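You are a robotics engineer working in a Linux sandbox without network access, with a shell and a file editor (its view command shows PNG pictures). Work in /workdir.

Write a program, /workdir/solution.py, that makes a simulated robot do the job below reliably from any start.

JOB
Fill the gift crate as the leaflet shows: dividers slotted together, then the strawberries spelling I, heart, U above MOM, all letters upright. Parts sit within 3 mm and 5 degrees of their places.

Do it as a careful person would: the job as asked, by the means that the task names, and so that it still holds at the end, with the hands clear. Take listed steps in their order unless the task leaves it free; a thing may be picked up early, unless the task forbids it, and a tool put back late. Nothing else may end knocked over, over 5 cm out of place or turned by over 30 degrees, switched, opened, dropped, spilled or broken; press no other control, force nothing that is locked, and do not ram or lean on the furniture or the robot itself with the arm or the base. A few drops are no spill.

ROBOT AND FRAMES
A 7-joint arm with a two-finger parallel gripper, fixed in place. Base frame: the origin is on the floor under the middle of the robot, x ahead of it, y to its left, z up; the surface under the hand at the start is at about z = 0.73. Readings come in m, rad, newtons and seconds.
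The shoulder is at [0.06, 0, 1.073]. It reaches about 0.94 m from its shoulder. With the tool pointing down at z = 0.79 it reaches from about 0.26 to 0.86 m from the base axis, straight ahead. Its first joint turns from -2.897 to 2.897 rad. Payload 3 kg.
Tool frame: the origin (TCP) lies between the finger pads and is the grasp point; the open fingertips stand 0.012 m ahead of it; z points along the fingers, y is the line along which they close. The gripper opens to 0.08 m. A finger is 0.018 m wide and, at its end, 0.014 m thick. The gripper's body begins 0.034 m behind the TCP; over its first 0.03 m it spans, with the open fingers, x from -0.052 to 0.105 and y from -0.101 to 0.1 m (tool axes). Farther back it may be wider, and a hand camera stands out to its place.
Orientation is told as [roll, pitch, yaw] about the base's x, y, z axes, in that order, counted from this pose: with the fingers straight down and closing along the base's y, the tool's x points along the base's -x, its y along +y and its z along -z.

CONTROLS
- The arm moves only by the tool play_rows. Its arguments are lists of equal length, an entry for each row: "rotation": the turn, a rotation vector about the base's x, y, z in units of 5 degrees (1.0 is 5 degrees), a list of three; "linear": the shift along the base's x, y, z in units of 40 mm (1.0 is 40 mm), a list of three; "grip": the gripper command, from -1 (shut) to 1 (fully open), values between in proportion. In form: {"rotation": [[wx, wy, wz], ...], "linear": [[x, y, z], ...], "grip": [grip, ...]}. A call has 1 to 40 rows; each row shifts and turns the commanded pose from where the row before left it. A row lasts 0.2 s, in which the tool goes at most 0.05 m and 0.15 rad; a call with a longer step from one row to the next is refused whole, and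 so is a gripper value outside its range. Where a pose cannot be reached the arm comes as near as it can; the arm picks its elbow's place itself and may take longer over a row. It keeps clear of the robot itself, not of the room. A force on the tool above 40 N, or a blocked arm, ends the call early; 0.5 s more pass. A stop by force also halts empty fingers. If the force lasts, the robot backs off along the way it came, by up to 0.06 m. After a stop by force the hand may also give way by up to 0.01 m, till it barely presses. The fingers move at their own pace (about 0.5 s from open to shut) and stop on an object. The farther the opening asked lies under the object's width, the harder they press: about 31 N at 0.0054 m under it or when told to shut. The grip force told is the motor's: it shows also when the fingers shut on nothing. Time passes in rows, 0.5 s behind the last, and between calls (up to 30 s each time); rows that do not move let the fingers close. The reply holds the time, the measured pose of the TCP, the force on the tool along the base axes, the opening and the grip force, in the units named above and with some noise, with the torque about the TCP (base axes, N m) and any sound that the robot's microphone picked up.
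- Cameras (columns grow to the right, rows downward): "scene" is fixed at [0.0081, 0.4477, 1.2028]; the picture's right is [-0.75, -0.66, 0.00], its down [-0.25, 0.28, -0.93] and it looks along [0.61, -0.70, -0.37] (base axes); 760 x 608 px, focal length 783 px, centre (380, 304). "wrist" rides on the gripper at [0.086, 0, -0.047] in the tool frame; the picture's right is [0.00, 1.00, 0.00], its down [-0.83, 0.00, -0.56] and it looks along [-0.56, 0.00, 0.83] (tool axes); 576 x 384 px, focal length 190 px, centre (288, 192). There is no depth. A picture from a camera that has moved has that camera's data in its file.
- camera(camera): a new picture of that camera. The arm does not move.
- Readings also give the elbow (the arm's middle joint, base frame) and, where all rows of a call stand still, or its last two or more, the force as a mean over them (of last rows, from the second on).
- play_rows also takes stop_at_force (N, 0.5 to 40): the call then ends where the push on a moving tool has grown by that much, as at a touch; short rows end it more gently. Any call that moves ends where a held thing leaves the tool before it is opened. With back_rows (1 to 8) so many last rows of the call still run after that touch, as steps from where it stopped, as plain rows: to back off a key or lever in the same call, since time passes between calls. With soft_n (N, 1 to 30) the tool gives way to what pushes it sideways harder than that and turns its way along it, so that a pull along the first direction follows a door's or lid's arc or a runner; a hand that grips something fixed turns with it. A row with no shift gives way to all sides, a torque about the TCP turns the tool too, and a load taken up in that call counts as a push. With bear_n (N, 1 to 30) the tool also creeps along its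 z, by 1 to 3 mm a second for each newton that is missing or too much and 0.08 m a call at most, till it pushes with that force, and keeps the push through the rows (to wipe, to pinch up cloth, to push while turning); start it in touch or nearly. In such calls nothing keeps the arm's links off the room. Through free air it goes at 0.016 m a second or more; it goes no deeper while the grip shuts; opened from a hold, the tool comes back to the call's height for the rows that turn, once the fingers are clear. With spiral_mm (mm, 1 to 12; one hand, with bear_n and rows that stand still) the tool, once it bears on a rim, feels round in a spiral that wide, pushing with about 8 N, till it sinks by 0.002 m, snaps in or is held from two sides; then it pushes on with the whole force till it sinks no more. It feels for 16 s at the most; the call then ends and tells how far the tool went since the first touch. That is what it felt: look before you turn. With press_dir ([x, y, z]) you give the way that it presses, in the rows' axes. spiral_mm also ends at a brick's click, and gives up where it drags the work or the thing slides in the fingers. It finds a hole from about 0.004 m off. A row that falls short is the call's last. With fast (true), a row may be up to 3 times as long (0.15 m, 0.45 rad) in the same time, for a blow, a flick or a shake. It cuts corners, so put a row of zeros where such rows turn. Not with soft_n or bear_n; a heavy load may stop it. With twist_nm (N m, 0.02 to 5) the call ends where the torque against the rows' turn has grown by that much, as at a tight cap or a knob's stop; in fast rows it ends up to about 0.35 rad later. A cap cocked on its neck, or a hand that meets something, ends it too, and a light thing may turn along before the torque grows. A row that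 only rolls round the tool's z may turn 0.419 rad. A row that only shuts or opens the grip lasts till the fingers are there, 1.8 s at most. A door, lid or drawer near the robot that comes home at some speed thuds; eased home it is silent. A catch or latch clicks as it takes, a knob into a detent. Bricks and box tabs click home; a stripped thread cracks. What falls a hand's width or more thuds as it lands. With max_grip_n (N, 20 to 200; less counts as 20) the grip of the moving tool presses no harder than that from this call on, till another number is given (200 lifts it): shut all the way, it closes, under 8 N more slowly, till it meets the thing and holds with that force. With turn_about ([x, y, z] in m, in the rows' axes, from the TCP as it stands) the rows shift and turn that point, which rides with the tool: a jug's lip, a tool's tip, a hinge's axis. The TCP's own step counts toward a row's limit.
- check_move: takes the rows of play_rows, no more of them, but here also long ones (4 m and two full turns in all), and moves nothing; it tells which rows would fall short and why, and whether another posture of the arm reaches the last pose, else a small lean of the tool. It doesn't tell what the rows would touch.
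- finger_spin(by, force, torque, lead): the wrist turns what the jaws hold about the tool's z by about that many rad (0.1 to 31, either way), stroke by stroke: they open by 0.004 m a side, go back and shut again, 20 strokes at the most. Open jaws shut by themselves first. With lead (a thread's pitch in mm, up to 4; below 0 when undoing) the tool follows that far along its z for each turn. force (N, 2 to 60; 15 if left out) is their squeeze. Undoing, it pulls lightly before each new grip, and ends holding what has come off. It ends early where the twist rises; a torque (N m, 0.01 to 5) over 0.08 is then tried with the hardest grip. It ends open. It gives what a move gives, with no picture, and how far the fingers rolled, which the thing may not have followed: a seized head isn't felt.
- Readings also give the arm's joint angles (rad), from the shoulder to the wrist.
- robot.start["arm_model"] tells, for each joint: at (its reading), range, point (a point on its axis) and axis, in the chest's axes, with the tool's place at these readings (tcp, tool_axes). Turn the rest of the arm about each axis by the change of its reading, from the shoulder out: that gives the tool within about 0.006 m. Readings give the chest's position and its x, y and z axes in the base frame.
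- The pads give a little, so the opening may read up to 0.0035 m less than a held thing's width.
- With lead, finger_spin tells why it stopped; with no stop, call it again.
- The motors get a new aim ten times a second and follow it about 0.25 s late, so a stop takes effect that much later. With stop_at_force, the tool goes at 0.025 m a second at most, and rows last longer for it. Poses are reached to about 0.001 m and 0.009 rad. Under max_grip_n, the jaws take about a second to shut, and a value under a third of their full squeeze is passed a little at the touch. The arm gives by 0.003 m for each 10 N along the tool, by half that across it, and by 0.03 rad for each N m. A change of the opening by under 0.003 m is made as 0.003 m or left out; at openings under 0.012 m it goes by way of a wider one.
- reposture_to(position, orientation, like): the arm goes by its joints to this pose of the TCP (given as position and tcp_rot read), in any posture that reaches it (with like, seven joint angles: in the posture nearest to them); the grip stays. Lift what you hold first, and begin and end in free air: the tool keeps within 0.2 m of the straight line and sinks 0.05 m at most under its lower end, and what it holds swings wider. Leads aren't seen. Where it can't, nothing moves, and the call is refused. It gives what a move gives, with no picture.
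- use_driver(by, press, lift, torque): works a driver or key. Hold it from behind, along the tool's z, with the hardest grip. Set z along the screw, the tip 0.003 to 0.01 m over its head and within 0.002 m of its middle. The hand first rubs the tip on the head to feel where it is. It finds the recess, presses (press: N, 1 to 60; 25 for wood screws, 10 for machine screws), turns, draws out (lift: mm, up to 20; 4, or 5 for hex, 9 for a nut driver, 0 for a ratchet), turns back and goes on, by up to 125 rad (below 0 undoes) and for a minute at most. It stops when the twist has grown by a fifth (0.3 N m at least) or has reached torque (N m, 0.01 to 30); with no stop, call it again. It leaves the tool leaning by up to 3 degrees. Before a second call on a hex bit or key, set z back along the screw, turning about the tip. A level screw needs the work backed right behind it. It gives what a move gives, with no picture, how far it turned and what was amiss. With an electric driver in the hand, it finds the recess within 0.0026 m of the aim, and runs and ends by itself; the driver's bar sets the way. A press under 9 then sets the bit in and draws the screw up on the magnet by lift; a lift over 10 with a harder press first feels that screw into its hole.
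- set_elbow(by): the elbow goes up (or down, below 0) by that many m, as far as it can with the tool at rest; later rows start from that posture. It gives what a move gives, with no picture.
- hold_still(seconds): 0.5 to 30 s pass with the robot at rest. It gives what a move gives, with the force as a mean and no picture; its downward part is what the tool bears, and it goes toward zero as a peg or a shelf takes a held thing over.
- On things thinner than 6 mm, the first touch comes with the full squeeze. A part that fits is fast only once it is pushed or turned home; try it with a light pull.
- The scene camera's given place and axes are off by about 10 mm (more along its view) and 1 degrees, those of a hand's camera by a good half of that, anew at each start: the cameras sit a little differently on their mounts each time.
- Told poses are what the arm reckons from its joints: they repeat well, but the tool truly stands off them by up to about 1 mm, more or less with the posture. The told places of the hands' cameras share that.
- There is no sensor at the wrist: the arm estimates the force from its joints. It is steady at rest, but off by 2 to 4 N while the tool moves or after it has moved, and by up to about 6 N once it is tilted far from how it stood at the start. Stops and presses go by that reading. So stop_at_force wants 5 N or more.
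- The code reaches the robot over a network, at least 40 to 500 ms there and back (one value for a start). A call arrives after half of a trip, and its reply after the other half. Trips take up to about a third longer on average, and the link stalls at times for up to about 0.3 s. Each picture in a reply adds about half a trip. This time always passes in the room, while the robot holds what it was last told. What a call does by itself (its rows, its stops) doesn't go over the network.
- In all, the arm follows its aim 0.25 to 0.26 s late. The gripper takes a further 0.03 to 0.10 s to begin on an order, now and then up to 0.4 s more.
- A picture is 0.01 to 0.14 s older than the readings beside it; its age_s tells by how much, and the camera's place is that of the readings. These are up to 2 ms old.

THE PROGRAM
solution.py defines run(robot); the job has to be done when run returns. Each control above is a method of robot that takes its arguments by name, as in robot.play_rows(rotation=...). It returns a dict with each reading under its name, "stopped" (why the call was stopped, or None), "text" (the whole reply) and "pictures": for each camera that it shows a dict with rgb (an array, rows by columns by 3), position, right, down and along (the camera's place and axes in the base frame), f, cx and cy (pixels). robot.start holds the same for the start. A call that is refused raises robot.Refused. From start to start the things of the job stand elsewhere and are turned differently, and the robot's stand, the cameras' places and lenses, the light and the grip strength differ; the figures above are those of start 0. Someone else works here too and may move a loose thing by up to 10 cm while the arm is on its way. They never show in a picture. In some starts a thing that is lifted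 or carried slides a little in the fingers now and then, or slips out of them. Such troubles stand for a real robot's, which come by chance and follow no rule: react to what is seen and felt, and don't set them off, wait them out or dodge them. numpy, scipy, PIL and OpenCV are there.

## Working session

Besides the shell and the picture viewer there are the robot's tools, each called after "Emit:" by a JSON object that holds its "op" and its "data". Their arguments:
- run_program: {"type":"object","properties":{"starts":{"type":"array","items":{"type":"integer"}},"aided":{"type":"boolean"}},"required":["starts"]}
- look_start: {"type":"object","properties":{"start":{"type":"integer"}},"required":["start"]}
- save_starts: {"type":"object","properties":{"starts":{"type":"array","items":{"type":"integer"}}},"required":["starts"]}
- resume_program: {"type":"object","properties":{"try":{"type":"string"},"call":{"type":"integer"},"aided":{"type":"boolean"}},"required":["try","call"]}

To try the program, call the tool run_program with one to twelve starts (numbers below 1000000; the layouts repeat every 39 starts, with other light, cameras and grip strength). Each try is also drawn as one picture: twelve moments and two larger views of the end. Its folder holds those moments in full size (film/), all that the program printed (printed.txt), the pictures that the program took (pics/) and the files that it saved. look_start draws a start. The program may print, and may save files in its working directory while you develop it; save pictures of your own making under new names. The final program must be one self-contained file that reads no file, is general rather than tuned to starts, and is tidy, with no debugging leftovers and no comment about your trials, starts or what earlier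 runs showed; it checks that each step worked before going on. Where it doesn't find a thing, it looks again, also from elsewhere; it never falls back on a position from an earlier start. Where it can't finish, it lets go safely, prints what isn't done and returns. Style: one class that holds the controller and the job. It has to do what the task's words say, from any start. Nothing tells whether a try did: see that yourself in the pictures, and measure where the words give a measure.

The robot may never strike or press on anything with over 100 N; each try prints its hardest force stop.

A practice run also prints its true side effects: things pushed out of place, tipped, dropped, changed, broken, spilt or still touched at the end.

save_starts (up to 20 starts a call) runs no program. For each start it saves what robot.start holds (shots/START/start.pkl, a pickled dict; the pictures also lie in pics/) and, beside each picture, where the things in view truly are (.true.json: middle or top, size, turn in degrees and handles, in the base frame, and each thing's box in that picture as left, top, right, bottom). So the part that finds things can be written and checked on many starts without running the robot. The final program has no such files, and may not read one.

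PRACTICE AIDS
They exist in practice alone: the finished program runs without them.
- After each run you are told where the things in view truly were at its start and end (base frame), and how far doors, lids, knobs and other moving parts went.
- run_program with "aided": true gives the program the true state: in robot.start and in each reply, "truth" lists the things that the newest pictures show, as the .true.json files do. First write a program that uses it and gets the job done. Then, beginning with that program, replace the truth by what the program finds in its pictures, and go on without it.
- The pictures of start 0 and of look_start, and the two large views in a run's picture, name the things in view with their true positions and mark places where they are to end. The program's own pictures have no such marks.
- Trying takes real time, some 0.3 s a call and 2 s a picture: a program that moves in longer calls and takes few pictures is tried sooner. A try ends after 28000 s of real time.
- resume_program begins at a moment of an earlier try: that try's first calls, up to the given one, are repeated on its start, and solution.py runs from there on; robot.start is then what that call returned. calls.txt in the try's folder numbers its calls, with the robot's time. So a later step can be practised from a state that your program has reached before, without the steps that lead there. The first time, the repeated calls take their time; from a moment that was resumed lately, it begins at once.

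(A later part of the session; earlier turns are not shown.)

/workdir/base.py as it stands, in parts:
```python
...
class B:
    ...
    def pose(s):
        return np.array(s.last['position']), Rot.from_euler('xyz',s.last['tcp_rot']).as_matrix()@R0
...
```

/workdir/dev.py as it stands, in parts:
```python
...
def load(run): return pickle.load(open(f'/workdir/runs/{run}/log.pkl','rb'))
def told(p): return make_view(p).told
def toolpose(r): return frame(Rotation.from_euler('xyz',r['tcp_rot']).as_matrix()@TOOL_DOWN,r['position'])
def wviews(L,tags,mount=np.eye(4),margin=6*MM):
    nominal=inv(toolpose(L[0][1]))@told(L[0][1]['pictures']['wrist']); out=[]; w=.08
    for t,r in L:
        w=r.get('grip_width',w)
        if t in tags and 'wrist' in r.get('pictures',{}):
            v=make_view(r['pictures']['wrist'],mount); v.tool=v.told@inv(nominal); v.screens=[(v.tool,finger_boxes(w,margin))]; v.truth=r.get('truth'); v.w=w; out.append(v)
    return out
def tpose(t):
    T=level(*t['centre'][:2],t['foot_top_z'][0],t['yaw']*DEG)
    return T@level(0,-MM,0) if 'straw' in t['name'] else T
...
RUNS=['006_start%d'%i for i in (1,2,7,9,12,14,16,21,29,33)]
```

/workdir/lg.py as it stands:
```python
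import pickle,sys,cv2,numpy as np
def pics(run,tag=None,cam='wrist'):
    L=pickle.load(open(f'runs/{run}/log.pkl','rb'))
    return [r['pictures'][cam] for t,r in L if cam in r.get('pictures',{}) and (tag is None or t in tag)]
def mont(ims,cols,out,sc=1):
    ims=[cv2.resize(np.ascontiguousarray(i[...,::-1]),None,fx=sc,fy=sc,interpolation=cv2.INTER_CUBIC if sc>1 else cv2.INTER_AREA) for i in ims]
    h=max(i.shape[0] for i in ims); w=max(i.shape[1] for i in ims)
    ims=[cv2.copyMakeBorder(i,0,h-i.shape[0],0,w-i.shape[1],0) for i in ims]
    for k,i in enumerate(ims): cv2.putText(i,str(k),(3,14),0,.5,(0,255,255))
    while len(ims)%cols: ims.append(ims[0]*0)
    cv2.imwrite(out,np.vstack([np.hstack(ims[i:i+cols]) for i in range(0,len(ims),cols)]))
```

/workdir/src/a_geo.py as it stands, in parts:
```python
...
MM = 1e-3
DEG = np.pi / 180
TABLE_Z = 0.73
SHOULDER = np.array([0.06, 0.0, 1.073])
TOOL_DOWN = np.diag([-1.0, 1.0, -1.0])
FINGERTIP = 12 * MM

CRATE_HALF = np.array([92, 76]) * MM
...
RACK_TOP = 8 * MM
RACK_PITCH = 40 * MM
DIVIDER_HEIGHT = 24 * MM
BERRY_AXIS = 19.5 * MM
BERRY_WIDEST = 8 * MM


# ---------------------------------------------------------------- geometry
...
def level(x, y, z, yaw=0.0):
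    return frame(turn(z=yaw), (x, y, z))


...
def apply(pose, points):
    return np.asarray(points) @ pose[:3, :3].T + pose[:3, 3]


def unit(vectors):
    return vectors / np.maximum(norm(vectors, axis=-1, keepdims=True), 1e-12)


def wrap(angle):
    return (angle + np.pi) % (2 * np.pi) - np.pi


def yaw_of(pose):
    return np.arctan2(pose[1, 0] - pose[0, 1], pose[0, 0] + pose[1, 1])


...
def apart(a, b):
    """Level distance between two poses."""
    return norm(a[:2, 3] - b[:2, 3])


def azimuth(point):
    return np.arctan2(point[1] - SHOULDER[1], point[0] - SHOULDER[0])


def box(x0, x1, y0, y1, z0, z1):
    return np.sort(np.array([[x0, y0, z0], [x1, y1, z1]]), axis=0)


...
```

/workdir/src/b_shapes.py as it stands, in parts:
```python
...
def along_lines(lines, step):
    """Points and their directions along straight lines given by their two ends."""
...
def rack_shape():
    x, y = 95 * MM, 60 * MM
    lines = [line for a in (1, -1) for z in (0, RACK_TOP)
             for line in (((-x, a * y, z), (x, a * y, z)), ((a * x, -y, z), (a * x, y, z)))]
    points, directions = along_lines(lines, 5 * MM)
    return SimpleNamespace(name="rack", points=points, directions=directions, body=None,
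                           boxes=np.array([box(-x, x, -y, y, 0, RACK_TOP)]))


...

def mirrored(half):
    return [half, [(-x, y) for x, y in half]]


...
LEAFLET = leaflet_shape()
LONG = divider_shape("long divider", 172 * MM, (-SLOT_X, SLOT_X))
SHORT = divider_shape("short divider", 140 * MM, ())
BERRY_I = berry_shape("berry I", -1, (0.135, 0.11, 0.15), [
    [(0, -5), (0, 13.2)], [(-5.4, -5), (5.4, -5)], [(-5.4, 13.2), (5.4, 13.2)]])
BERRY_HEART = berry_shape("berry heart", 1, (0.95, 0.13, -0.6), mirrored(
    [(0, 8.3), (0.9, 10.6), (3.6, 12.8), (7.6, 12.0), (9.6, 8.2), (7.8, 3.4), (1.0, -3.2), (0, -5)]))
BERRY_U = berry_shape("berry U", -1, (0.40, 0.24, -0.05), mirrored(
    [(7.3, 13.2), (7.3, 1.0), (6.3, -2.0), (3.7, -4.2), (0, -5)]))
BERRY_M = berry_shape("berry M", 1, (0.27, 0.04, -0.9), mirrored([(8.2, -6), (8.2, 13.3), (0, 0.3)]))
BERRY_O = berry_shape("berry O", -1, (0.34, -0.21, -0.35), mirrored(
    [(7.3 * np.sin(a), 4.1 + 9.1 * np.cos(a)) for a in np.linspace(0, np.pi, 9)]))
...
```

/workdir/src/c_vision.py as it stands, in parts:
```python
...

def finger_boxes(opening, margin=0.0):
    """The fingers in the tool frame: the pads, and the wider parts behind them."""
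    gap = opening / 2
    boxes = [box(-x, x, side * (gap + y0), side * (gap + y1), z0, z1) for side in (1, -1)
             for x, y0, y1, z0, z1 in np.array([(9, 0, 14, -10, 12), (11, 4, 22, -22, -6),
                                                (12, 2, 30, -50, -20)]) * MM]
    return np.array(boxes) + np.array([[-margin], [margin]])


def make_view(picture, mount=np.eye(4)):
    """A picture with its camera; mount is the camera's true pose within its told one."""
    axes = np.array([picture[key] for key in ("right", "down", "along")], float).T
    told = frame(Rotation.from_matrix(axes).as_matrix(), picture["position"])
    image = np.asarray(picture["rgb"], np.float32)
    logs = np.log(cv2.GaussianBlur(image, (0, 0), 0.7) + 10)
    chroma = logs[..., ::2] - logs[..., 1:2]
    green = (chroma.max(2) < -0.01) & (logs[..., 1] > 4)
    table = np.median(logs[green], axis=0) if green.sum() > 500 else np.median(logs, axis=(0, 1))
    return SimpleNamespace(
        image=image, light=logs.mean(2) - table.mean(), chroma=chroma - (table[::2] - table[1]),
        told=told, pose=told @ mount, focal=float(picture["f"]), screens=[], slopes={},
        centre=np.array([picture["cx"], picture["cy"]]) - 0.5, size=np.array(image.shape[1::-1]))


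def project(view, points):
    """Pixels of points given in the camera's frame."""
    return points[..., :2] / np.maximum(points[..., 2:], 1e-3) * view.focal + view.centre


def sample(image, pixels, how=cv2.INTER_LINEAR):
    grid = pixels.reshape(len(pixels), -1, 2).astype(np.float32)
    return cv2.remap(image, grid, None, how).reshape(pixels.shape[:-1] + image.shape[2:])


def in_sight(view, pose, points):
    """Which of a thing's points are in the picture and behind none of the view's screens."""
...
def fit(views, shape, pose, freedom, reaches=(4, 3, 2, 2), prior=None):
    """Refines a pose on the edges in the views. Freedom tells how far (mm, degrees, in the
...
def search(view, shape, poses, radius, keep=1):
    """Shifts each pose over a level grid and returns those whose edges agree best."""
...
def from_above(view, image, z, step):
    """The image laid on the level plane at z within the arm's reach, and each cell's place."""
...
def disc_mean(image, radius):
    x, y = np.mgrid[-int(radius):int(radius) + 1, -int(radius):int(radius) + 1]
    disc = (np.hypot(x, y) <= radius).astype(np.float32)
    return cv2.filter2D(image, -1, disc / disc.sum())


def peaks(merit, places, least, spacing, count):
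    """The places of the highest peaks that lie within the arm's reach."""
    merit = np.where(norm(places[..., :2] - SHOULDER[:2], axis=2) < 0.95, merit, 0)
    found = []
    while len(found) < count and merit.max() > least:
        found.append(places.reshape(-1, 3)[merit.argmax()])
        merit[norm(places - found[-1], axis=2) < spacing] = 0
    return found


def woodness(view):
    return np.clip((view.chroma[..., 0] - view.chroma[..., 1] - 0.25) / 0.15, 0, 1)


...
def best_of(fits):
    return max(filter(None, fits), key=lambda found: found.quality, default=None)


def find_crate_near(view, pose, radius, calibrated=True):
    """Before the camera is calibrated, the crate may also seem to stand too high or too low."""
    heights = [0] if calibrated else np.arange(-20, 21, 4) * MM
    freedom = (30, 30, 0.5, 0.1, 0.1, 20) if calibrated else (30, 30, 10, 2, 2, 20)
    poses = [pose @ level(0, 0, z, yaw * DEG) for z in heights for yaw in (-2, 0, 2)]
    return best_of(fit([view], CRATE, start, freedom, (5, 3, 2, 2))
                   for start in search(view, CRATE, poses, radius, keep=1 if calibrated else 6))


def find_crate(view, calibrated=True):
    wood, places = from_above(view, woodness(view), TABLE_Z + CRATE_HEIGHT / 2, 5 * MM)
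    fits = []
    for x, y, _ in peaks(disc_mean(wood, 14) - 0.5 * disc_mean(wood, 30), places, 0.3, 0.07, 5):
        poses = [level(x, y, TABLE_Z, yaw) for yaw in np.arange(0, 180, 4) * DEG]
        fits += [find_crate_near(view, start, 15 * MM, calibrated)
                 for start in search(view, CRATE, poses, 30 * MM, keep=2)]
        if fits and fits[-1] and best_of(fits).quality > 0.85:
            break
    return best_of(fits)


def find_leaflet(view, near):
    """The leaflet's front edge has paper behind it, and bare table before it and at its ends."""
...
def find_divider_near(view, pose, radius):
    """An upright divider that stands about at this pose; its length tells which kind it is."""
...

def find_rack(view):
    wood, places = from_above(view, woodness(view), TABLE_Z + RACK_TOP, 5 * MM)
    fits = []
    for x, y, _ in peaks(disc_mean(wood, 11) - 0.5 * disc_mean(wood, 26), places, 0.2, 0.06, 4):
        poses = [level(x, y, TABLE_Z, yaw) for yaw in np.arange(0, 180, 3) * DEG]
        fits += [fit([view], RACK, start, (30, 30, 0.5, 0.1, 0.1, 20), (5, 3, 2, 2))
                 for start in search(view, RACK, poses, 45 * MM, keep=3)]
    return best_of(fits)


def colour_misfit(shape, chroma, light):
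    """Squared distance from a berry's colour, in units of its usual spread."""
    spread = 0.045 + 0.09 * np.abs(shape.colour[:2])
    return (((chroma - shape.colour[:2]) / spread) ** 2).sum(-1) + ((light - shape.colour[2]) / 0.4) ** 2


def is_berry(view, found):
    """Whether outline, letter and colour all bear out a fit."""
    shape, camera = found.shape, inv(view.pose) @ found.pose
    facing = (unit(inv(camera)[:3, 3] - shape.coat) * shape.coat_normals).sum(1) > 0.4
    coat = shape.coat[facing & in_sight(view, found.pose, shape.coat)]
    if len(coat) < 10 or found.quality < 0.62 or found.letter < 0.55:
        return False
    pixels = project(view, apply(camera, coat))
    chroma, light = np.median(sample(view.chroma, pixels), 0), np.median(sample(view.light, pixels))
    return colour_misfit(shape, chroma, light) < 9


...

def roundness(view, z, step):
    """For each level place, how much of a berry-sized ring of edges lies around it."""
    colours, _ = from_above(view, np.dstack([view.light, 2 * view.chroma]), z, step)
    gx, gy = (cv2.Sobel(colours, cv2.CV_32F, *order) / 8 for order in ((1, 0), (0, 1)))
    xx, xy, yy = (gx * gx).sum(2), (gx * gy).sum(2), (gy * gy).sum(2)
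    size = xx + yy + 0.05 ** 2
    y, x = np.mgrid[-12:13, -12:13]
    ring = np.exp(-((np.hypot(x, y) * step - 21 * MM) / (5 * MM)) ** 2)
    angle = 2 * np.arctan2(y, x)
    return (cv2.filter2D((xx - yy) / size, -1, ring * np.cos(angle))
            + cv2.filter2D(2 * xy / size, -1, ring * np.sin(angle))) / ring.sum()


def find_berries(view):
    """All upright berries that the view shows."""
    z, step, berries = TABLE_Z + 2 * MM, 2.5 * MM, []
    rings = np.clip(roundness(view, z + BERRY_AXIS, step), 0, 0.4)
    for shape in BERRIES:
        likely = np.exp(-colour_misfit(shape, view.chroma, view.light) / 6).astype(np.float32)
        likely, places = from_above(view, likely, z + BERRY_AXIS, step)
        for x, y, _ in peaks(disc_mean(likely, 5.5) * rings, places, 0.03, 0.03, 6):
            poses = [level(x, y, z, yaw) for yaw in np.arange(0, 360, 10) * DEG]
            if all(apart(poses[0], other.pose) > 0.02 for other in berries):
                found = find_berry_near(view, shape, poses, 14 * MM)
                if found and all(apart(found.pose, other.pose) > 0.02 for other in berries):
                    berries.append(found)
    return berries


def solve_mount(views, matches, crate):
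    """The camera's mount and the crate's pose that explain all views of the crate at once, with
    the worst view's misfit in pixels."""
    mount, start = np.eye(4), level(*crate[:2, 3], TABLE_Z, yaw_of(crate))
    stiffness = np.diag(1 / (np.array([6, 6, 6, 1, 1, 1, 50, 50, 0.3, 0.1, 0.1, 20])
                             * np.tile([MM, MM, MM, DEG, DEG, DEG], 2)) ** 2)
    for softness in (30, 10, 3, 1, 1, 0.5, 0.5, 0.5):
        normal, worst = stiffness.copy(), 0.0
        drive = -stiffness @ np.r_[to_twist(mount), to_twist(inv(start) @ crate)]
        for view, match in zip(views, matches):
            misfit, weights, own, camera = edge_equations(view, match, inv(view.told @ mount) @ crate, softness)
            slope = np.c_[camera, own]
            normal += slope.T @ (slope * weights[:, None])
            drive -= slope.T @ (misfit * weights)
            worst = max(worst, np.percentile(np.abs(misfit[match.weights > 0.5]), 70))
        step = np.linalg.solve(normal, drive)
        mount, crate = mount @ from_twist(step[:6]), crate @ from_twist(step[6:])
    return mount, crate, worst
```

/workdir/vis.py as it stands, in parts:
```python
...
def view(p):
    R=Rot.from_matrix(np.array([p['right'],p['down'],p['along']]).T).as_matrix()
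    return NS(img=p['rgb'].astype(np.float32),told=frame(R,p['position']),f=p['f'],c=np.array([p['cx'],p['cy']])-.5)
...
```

```bash
cd /workdir && python - <<'E'
s=open('src/a_geo.py').read()
s=s.replace("TOOL_DOWN = np.diag([-1.0, 1.0, -1.0])\n","")
s+='''

def gap_to_boxes(points, boxes):
    outside = np.maximum(boxes[:, 0] - points[:, None], points[:, None] - boxes[:, 1])
    return norm(np.maximum(outside, 0), axis=2).min()
'''
open('src/a_geo.py','w').write(s)
s=open('src/b_shapes.py').read()
s=s.replace('''                           boxes=np.array([box(-x, x, -y, y, 0, RACK_TOP)]))''','''                           boxes=np.array([box(-x, x, -y, y, 0, RACK_TOP)] + dividers))''')
s=s.replace('''             for line in (((-x, a * y, z), (x, a * y, z)), ((a * x, -y, z), (a * x, y, z)))]
    points, directions = along_lines(lines, 5 * MM)
''','''             for line in (((-x, a * y, z), (x, a * y, z)), ((a * x, -y, z), (a * x, y, z)))]
    points, directions = along_lines(lines, 5 * MM)
    dividers = [box(-0.08, 0.08, k * RACK_PITCH - 2 * MM, k * RACK_PITCH + 2 * MM, RACK_TOP,
                    RACK_TOP + DIVIDER_HEIGHT) for k in (-1, 0, 1)]
''')
s=s.replace('''def mirrored(half):''','''def finger_boxes(opening, margin=0.0):
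    """The fingers in the hand's frame: the pads, and the wider parts behind them."""
    gap = opening / 2
    boxes = [box(-x, x, side * (gap + y0), side * (gap + y1), z0, z1) for side in (1, -1)
             for x, y0, y1, z0, z1 in np.array([(9, 0, 14, -12, 10), (11, 4, 22, 6, 22),
                                                (12, 2, 30, 20, 50)]) * MM]
    return np.array(boxes) + np.array([[-margin], [margin]])


def hand_boxes(opening):
    body, camera = box(-40, 52, -101, 101, 34, 120), box(-108, -40, -25, 25, 30, 90)
    return np.vstack([finger_boxes(opening), np.array([body, camera]) * MM])


def mirrored(half):''')
open('src/b_shapes.py','w').write(s)
s=open('src/c_vision.py').read()
a=s.index('def finger_boxes'); b=s.index('def make_view')
s=s[:a]+s[b:]
s=s.replace('''def project(view''','''def screened(view, things):
    """The same view, in which these things are known to hide what lies behind them."""
    screens = view.screens + [(thing.pose, thing.shape.boxes) for thing in things]
    return SimpleNamespace(**{**vars(view), "screens": screens})


def project(view''')
s=s.replace('''def peaks(merit, places, least, spacing, count):
    """The places of the highest peaks that lie within the arm's reach."""
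    merit = np.where(norm(places[..., :2] - SHOULDER[:2], axis=2) < 0.95, merit, 0)
    found = []
    while len(found) < count and merit.max() > least:
        found.append(places.reshape(-1, 3)[merit.argmax()])
        merit[norm(places - found[-1], axis=2) < spacing] = 0
    return found
''','''def peaks(view, merit, places, least, spacing, count):
    """The places of the highest peaks that are in sight and about within the arm's reach."""
    high = (merit > least) & (norm(places[..., :2] - SHOULDER[:2], axis=2) < 0.97)
    places = places[high][np.argsort(-merit[high])]
    places, found = places[in_sight(view, np.eye(4), places)], []
    while len(found) < count and len(places):
        found.append(places[0])
        places = places[norm(places - places[0], axis=1) > spacing]
    return found
''')
s=s.replace("in peaks(disc","in peaks(view, disc")
a=s.index('def is_berry'); b=s.index('def roundness')
s=s[:a]+'''def likeness(view, shape, pose):
    """How well the picture shows the berry's letter on its coat, from 0 to 1."""
    camera = inv(view.pose) @ pose
    pixels = []
    for points, normals in ((shape.coat, shape.coat_normals), (shape.points, shape.normals)):
        facing = (unit(inv(camera)[:3, 3] - points) * normals).sum(1) > 0.35
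        pixels.append(project(view, apply(camera, points[facing & in_sight(view, pose, points)])))
    if min(map(len, pixels)) < 8:
        return 0.0
    coat, letter = (sample(view.light, each) for each in pixels)
    if colour_misfit(shape, np.median(sample(view.chroma, pixels[0]), 0), np.median(coat)) > 9:
        return 0.0
    return float(np.clip(shape.letter_sign * (letter - coat[:, None]) / 0.3, -1, 1).mean())


def find_berry_near(view, shape, poses, radius, freedom=(8, 8, 3, 2, 2, 15)):
    fits = [fit([view], shape, start, freedom, (3, 2, 2, 2))
            for start in search(view, shape, poses, radius, keep=3)]
    for found in fits:
        found.like = likeness(view, shape, found.pose); found.q0 = found.quality
        found.quality *= likeness(view, shape, found.pose)
    return best_of(found for found in fits if found.quality > 0.2)


'''+s[b:]
s=s.replace('''def find_rack(view):
    wood, places = from_above(view, woodness(view), TABLE_Z + RACK_TOP, 5 * MM)
''','''def find_rack(view, crate):
    wood, places = from_above(view, woodness(view), TABLE_Z + RACK_TOP, 5 * MM)
    wood *= (np.abs(apply(inv(crate), places)[..., :2]) > CRATE_HALF + 15 * MM).any(2)
''')
open('src/c_vision.py','w').write(s)
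s=open('dev.py').read()
s=s.replace(".as_matrix()@TOOL_DOWN",".as_matrix()")
s+='''NAMES={'white':BERRY_I,'red':BERRY_HEART,'pink':BERRY_U,'brown':BERRY_M,'beige':BERRY_O,'long':LONG,'short':SHORT}
NS=SimpleNamespace
U=np.array([MM,MM,MM,DEG,DEG,DEG])
'''
open('dev.py','w').write(s)
E
cat > t8.py <<'E'
from dev import *
M=pickle.load(open('mounts.pkl','rb')); ims=[]; good=[]
for run in RUNS:
    L=load(run)
    sv=wviews(L,['survey'],M[run])[0]; cr=find_crate(sv)
    g=find_leaflet(sv,cr.pose[:3,3]+.2*np.array([np.cos(azimuth(cr.pose[:3,3])),np.sin(azimuth(cr.pose[:3,3])),0]))
    things=[cr,NS(shape=LEAFLET,pose=g)]; o=''
    for v in [sv]+wviews(L,['rack'],M[run])[:1]:
        v=screened(v,things); r=find_rack(v,cr.pose); R=[tpose(t) for t in v.truth if 'rack' in t['name']]
        if r and R:
            slots=[NS(shape=SHORT,pose=r.pose@level(0,k*RACK_PITCH,RACK_TOP)) for k in(-1,0,1)]
            ds=[find_divider_near(screened(v,[o for o in slots if o is not s]),s.pose,8*MM) for s in slots]
            o+=' rack q %.2f d %.1f '%(r.quality,apart(r.pose,R[0])*1e3)+str([d and (d.shape.name[:4],round(float(d.quality),2)) for d in ds])
    print(run,o)
    for v in [sv]+wviews(L,['berries'],M[run]):
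        v=screened(v,things)
        t=time.time(); bs=find_berries(v); tr=[(NAMES[t['name'].split()[0]],tpose(t)) for t in v.truth if 'straw' in t['name']]
        ok=lambda b,s,T:b.shape is s and apart(b.pose,T)<.008 and abs(wrap(yaw_of(b.pose)-yaw_of(T)))<.15
        print('   ',sorted(round(float(b.quality),2) for b in bs if any(ok(b,s,T) for s,T in tr))[:3],'missed',[s.name for s,T in tr if not any(ok(b,s,T) for b in bs)],'false',[(b.shape.name,round(float(b.q0),2),round(float(b.like),2),round(min(apart(b.pose,T) for s,T in tr)*1e3)) for b in bs if not any(ok(b,s,T) for s,T in tr)],'%.1fs'%(time.time()-t))
E
python t8.py
```

```text
006_start1  rack q 0.99 d 1.0 [None, ('shor', 0.92), ('shor', 0.94)] rack q 0.88 d 0.4 [('long', 0.91), ('shor', 0.88), ('shor', 0.9)]
    [0.68, 0.77, 0.9] missed [] false [('berry I', 0.41, 0.78, 291), ('berry I', 0.33, 0.75, 361), ('berry I', 0.71, 0.37, 35), ('berry M', 0.57, 0.6, 48)] 5.4s
    [0.88, 0.92, 0.94] missed [] false [('berry I', 0.65, 0.43, 43), ('berry I', 0.51, 0.45, 33), ('berry I', 0.57, 0.62, 54), ('berry I', 0.42, 0.5, 38), ('berry O', 0.58, 0.81, 222)] 6.2s
    [0.86, 0.89, 0.91] missed [] false [('berry I', 0.54, 0.52, 42), ('berry I', 0.56, 0.63, 51), ('berry O', 0.24, 0.88, 160), ('berry O', 0.5, 0.83, 223)] 7.4s
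006_start2  rack q 0.96 d 2.7 [('long', 0.86), ('shor', 0.88), ('shor', 0.91)] rack q 0.85 d 0.9 [('long', 0.88), ('shor', 0.93), ('shor', 0.92)]
    [0.39, 0.45, 0.66] missed [] false [('berry I', 0.4, 0.72, 313), ('berry I', 0.41, 0.62, 45), ('berry M', 0.71, 0.49, 38)] 4.2s
    [0.78, 0.94, 0.95] missed ['berry O'] false [('berry I', 0.32, 0.8, 32), ('berry M', 0.48, 0.56, 36), ('berry O', 0.9, 0.67, 8), ('berry O', 0.4, 0.85, 226)] 6.3s
    [0.77, 0.91, 0.91] missed ['berry heart'] false [('berry I', 0.31, 0.91, 35), ('berry I', 0.48, 0.58, 28), ('berry M', 0.36, 0.67, 29), ('berry O', 0.44, 0.92, 208)] 6.6s
006_start7  rack q 0.95 d 1.2 [('long', 0.78), ('shor', 0.9), ('shor', 0.88)] rack q 0.97 d 0.7 [('long', 0.95), ('shor', 0.93), ('shor', 0.96)]
    [0.79, 0.85, 0.89] missed ['berry U'] false [('berry I', 0.6, 0.78, 234), ('berry I', 0.5, 0.86, 42), ('berry I', 0.5, 0.99, 45), ('berry I', 0.53, 0.8, 340)] 5.3s
    [0.73, 0.87, 0.88] missed [] false [('berry I', 0.41, 0.72, 250), ('berry I', 0.48, 0.7, 234), ('berry O', 0.53, 0.86, 192)] 7.7s
    [0.88, 0.93, 0.93] missed [] false [('berry I', 0.32, 0.75, 209), ('berry I', 0.48, 0.61, 47), ('berry O', 0.44, 0.75, 195)] 5.6s
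006_start9  rack q 0.77 d 1.5 [('long', 0.87), ('shor', 0.83), ('shor', 0.93)] rack q 0.87 d 1.0 [('shor', 0.7), ('shor', 0.91), ('shor', 0.91)]
    [0.41, 0.56, 0.71] missed [] false [('berry I', 0.46, 0.66, 263), ('berry I', 0.6, 0.56, 37), ('berry I', 0.47, 0.87, 47)] 4.4s
    [0.72, 0.86, 0.95] missed [] false [('berry I', 0.38, 0.73, 251)] 7.0s
    [0.85, 0.94, 0.94] missed [] false [] 8.0s
006_start12  rack q 0.99 d 1.4 [('shor', 0.8), ('shor', 0.88), ('shor', 0.94)] rack q 0.90 d 1.8 [('long', 0.98), ('shor', 0.94), ('shor', 0.95)]
    [0.73, 0.96] missed ['berry U', 'berry M', 'berry O', 'berry M'] false [('berry I', 0.59, 0.79, 194), ('berry I', 0.83, 0.64, 36), ('berry I', 0.58, 0.99, 46), ('berry O', 0.57, 0.39, 428)] 4.2s
    [0.92, 0.97, 0.97] missed [] false [('berry I', 0.59, 0.68, 30), ('berry I', 0.36, 0.73, 214)] 5.0s
    [0.95, 0.97, 0.97] missed [] false [('berry I', 0.54, 0.79, 30), ('berry I', 0.28, 0.74, 41)] 5.4s
006_start14  rack q 0.99 d 5.8 [('long', 0.86), ('shor', 0.89), ('shor', 0.92)] rack q 0.86 d 1.6 [('long', 0.92), ('shor', 0.91), ('shor', 0.93)]
    [0.63, 0.82, 0.88] missed [] false [('berry I', 0.65, 0.88, 445), ('berry I', 0.61, 0.37, 36), ('berry M', 0.39, 0.52, 477)] 6.9s
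    [0.86, 0.88, 0.95] missed [] false [('berry I', 0.51, 0.57, 30), ('berry M', 0.45, 0.54, 32)] 8.3s
    [0.93, 0.93, 0.96] missed [] false [('berry I', 0.46, 0.48, 26), ('berry O', 0.28, 0.78, 131), ('berry O', 0.58, 0.97, 213)] 6.7s
006_start16  rack q 0.82 d 1.2 [('long', 0.88), ('shor', 0.86), ('shor', 0.92)] rack q 0.99 d 0.1 [('long', 0.89), ('shor', 0.94), ('shor', 0.97)]
    [0.5, 0.54, 0.73] missed [] false [('berry I', 0.53, 0.66, 43), ('berry I', 0.42, 0.8, 242), ('berry I', 0.36, 0.68, 293)] 6.5s
    [0.6, 0.73, 0.94] missed [] false [('berry I', 0.46, 0.8, 239), ('berry O', 0.43, 0.75, 155)] 7.5s
    [0.84, 0.88, 0.93] missed [] false [('berry I', 0.37, 0.8, 183), ('berry O', 0.61, 0.68, 156)] 6.1s
006_start21  rack q 0.96 d 2.0 [None, None, ('shor', 0.86)] rack q 0.74 d 0.8 [None, ('shor', 0.84), ('shor', 0.83)]
    [0.26, 0.49, 0.75] missed ['berry O'] false [('berry I', 0.38, 0.81, 260), ('berry I', 0.35, 0.76, 315), ('berry O', 0.82, 0.37, 7)] 3.6s
    [0.35, 0.42, 0.8] missed [] false [('berry I', 0.26, 0.88, 268), ('berry O', 0.35, 1.0, 212), ('berry O', 0.41, 0.5, 177)] 4.2s
    [0.44, 0.76, 0.87] missed ['berry heart'] false [('berry I', 0.37, 0.76, 236), ('berry I', 0.52, 0.77, 207), ('berry I', 0.39, 0.62, 42), ('berry O', 0.38, 0.71, 148), ('berry O', 0.51, 0.83, 166)] 6.9s
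006_start29  rack q 0.93 d 2.3 [None, ('shor', 0.84), ('shor', 0.77)] rack q 0.68 d 1.1 [None, ('shor', 0.7), ('shor', 0.79)]
    [0.54, 0.76, 0.84] missed ['berry U', 'berry O'] false [('berry I', 0.31, 0.72, 292), ('berry I', 0.33, 0.91, 264), ('berry U', 0.55, 0.52, 17), ('berry O', 0.75, 0.44, 8)] 3.2s
    [0.28, 0.83, 0.85] missed ['berry U'] false [('berry I', 0.51, 0.55, 61), ('berry O', 0.3, 0.78, 206), ('berry O', 0.28, 0.81, 148), ('berry O', 0.53, 0.59, 158)] 6.0s
    [0.44, 0.46, 0.83] missed [] false [('berry I', 0.5, 0.77, 53), ('berry I', 0.32, 0.83, 189), ('berry O', 0.52, 0.69, 157)] 5.8s
006_start33  rack q 0.98 d 1.2 [('long', 0.9), ('shor', 0.88), ('shor', 0.89)] rack q 0.90 d 0.8 [('long', 0.93), ('shor', 0.92), ('shor', 0.94)]
    [0.65, 0.75, 0.9] missed [] false [('berry I', 0.67, 0.7, 213), ('berry I', 0.67, 0.63, 36), ('berry I', 0.56, 0.65, 255), ('berry O', 0.59, 0.55, 463)] 4.6s
    [0.94, 0.96, 0.97] missed [] false [('berry I', 0.34, 0.81, 33), ('berry I', 0.48, 0.77, 254), ('berry I', 0.4, 0.75, 224), ('berry U', 0.49, 0.5, 23), ('berry O', 0.66, 0.55, 138)] 6.7s
    [0.94, 0.96, 0.96] missed [] false [('berry I', 0.46, 0.72, 196), ('berry O', 0.61, 0.57, 137)] 6.6s
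```

```bash
cd /workdir && python - <<'E'
s=open('src/c_vision.py').read()
a=s.index('    coat, letter = (sample(view.light'); b=s.index('def roundness')
s=s[:a]+'''    coat, letter = (sample(view.light, each) for each in pixels)
    own = colour_misfit(shape, sample(view.chroma, pixels[0]), coat) < 14
    even = own & (np.abs(coat - np.median(coat)) < 0.45)
    contrast = np.clip(shape.letter_sign * (letter - coat[:, None]) / 0.25, -1, 1).mean()
    return max(contrast, 0) * min(1, even.mean() / 0.9)


def fit_berry(view, shape, pose, freedom=(8, 8, 3, 2, 2, 15), prior=None):
    found = fit([view], shape, pose, freedom, (3, 2, 2, 2), prior)
    found.quality *= likeness(view, shape, found.pose)
    return found


def find_berry_near(view, shape, place, radius):
    """An upright berry near this place, whichever way it is turned."""
    poses = [level(*place, yaw) for yaw in np.arange(0, 360, 10) * DEG]
    starts = [search(view, shape, poses[k:k + 6], radius) for k in range(0, 36, 6)]
    return best_of(fit_berry(view, shape, start[0]) for start in starts if start)


'''+s[b:]
a=s.index('def find_berries'); b=s.index('def solve_mount')
s=s[:a]+'''def find_berries(view, wanted):
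    """The likeliest upright berries in the view, no more of each kind than are wanted."""
    z, step, berries = TABLE_Z + 2 * MM, 2.5 * MM, []
    rings = np.clip(roundness(view, z + BERRY_AXIS, step), 0, 0.4)
    for shape in BERRIES:
        count, fits = sum(each is shape for each in wanted), []
        likely = np.exp(-colour_misfit(shape, view.chroma, view.light) / 6).astype(np.float32)
        likely, places = from_above(view, likely, z + BERRY_AXIS, step)
        for x, y, _ in peaks(view, disc_mean(likely, 5.5) * rings, places, 0.03, 0.03, 6):
            if sum(found.quality > SURE for found in fits) >= count:
                break
            found = find_berry_near(view, shape, (x, y, z), 14 * MM)
            fits = distinct(fits + [found] * bool(found and found.quality > 0.3), 20 * MM)
        berries += fits[:count]
    return distinct(berries, 20 * MM)


'''+s[b:]
s=s.replace('''def find_crate_near(''','''def distinct(fits, spacing):
    """The fits from best to worst, without those that lie on a better one."""
    kept = []
    for found in sorted(fits, key=lambda each: -each.quality):
        if all(apart(found.pose, other.pose) > spacing for other in kept):
            kept.append(found)
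    return kept


def find_crate_near(''')
open('src/c_vision.py','w').write(s)
s=open('src/a_geo.py').read()
s=s.replace("BERRY_WIDEST = 8 * MM\n","BERRY_WIDEST = 8 * MM\nSURE = 0.6\n")
open('src/a_geo.py','w').write(s)
s=open('t8.py').read()
s=s.replace("find_berries(v)","find_berries(v,BERRIES+(BERRY_M,))").replace("round(float(b.q0),2),round(float(b.like),2)","round(float(b.quality),2)")
a=s.index("    for v in [sv]+wviews(L,['rack']"); b=s.index("    print(run,o)")
open('t9.py','w').write(s[:a]+s[b:])
E
python t9.py
```

```text
006_start1 
    [0.72, 0.89, 0.9] missed ['berry O'] false [('berry O', 0.76, 2)] 1.9s
    [0.9, 0.92, 0.94] missed [] false [] 1.9s
    [0.85, 0.89, 0.92] missed [] false [] 2.2s
006_start2 
    [0.39, 0.48, 0.68] missed [] false [] 4.9s
    [0.8, 0.93, 0.96] missed ['berry O'] false [('berry O', 0.69, 7)] 2.1s
    [0.79, 0.91, 0.93] missed ['berry heart'] false [] 3.1s
006_start7 
    [0.74, 0.79, 0.83] missed ['berry U'] false [] 4.5s
    [0.75, 0.79, 0.88] missed [] false [] 2.6s
    [0.88, 0.94, 0.94] missed [] false [] 2.8s
006_start9 
    [0.43, 0.58, 0.72] missed [] false [] 4.4s
    [0.77, 0.88, 0.94] missed [] false [] 2.2s
    [0.87, 0.94, 0.95] missed [] false [] 2.5s
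006_start12 
    [0.71, 0.96] missed ['berry U', 'berry M', 'berry O', 'berry M'] false [('berry M', 0.55, 9), ('berry O', 0.34, 429)] 4.5s
    [0.93, 0.96, 0.97] missed [] false [] 2.0s
    [0.95, 0.95, 0.96] missed [] false [] 2.8s
006_start14 
    [0.85, 0.9, 0.93] missed ['berry O'] false [('berry O', 0.65, 5)] 2.7s
    [0.89, 0.91, 0.95] missed [] false [] 2.9s
    [0.93, 0.93, 0.97] missed [] false [] 2.7s
006_start16 
    [0.49, 0.55, 0.74] missed [] false [] 5.1s
    [0.62, 0.78, 0.93] missed [] false [] 2.2s
    [0.81, 0.9, 0.91] missed [] false [] 2.8s
006_start21 
    [0.48, 0.7, 0.81] missed ['berry U', 'berry O'] false [('berry U', 0.36, 19), ('berry O', 0.34, 8)] 7.6s
    [0.35, 0.8, 0.86] missed ['berry O'] false [('berry O', 0.52, 9)] 6.1s
    [0.43, 0.8, 0.86] missed ['berry heart'] false [] 3.7s
006_start29 
    [0.56, 0.71, 0.82] missed ['berry U', 'berry O'] false [('berry O', 0.32, 8)] 5.1s
    [0.82, 0.85, 0.86] missed ['berry U', 'berry O'] false [('berry O', 0.38, 8)] 4.2s
    [0.45, 0.83, 0.86] missed ['berry O'] false [('berry O', 0.63, 7)] 3.4s
006_start33 
    [0.66, 0.73, 0.9] missed [] false [] 2.5s
    [0.95, 0.96, 0.97] missed [] false [] 3.1s
    [0.93, 0.96, 0.96] missed [] false [] 3.4s
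```

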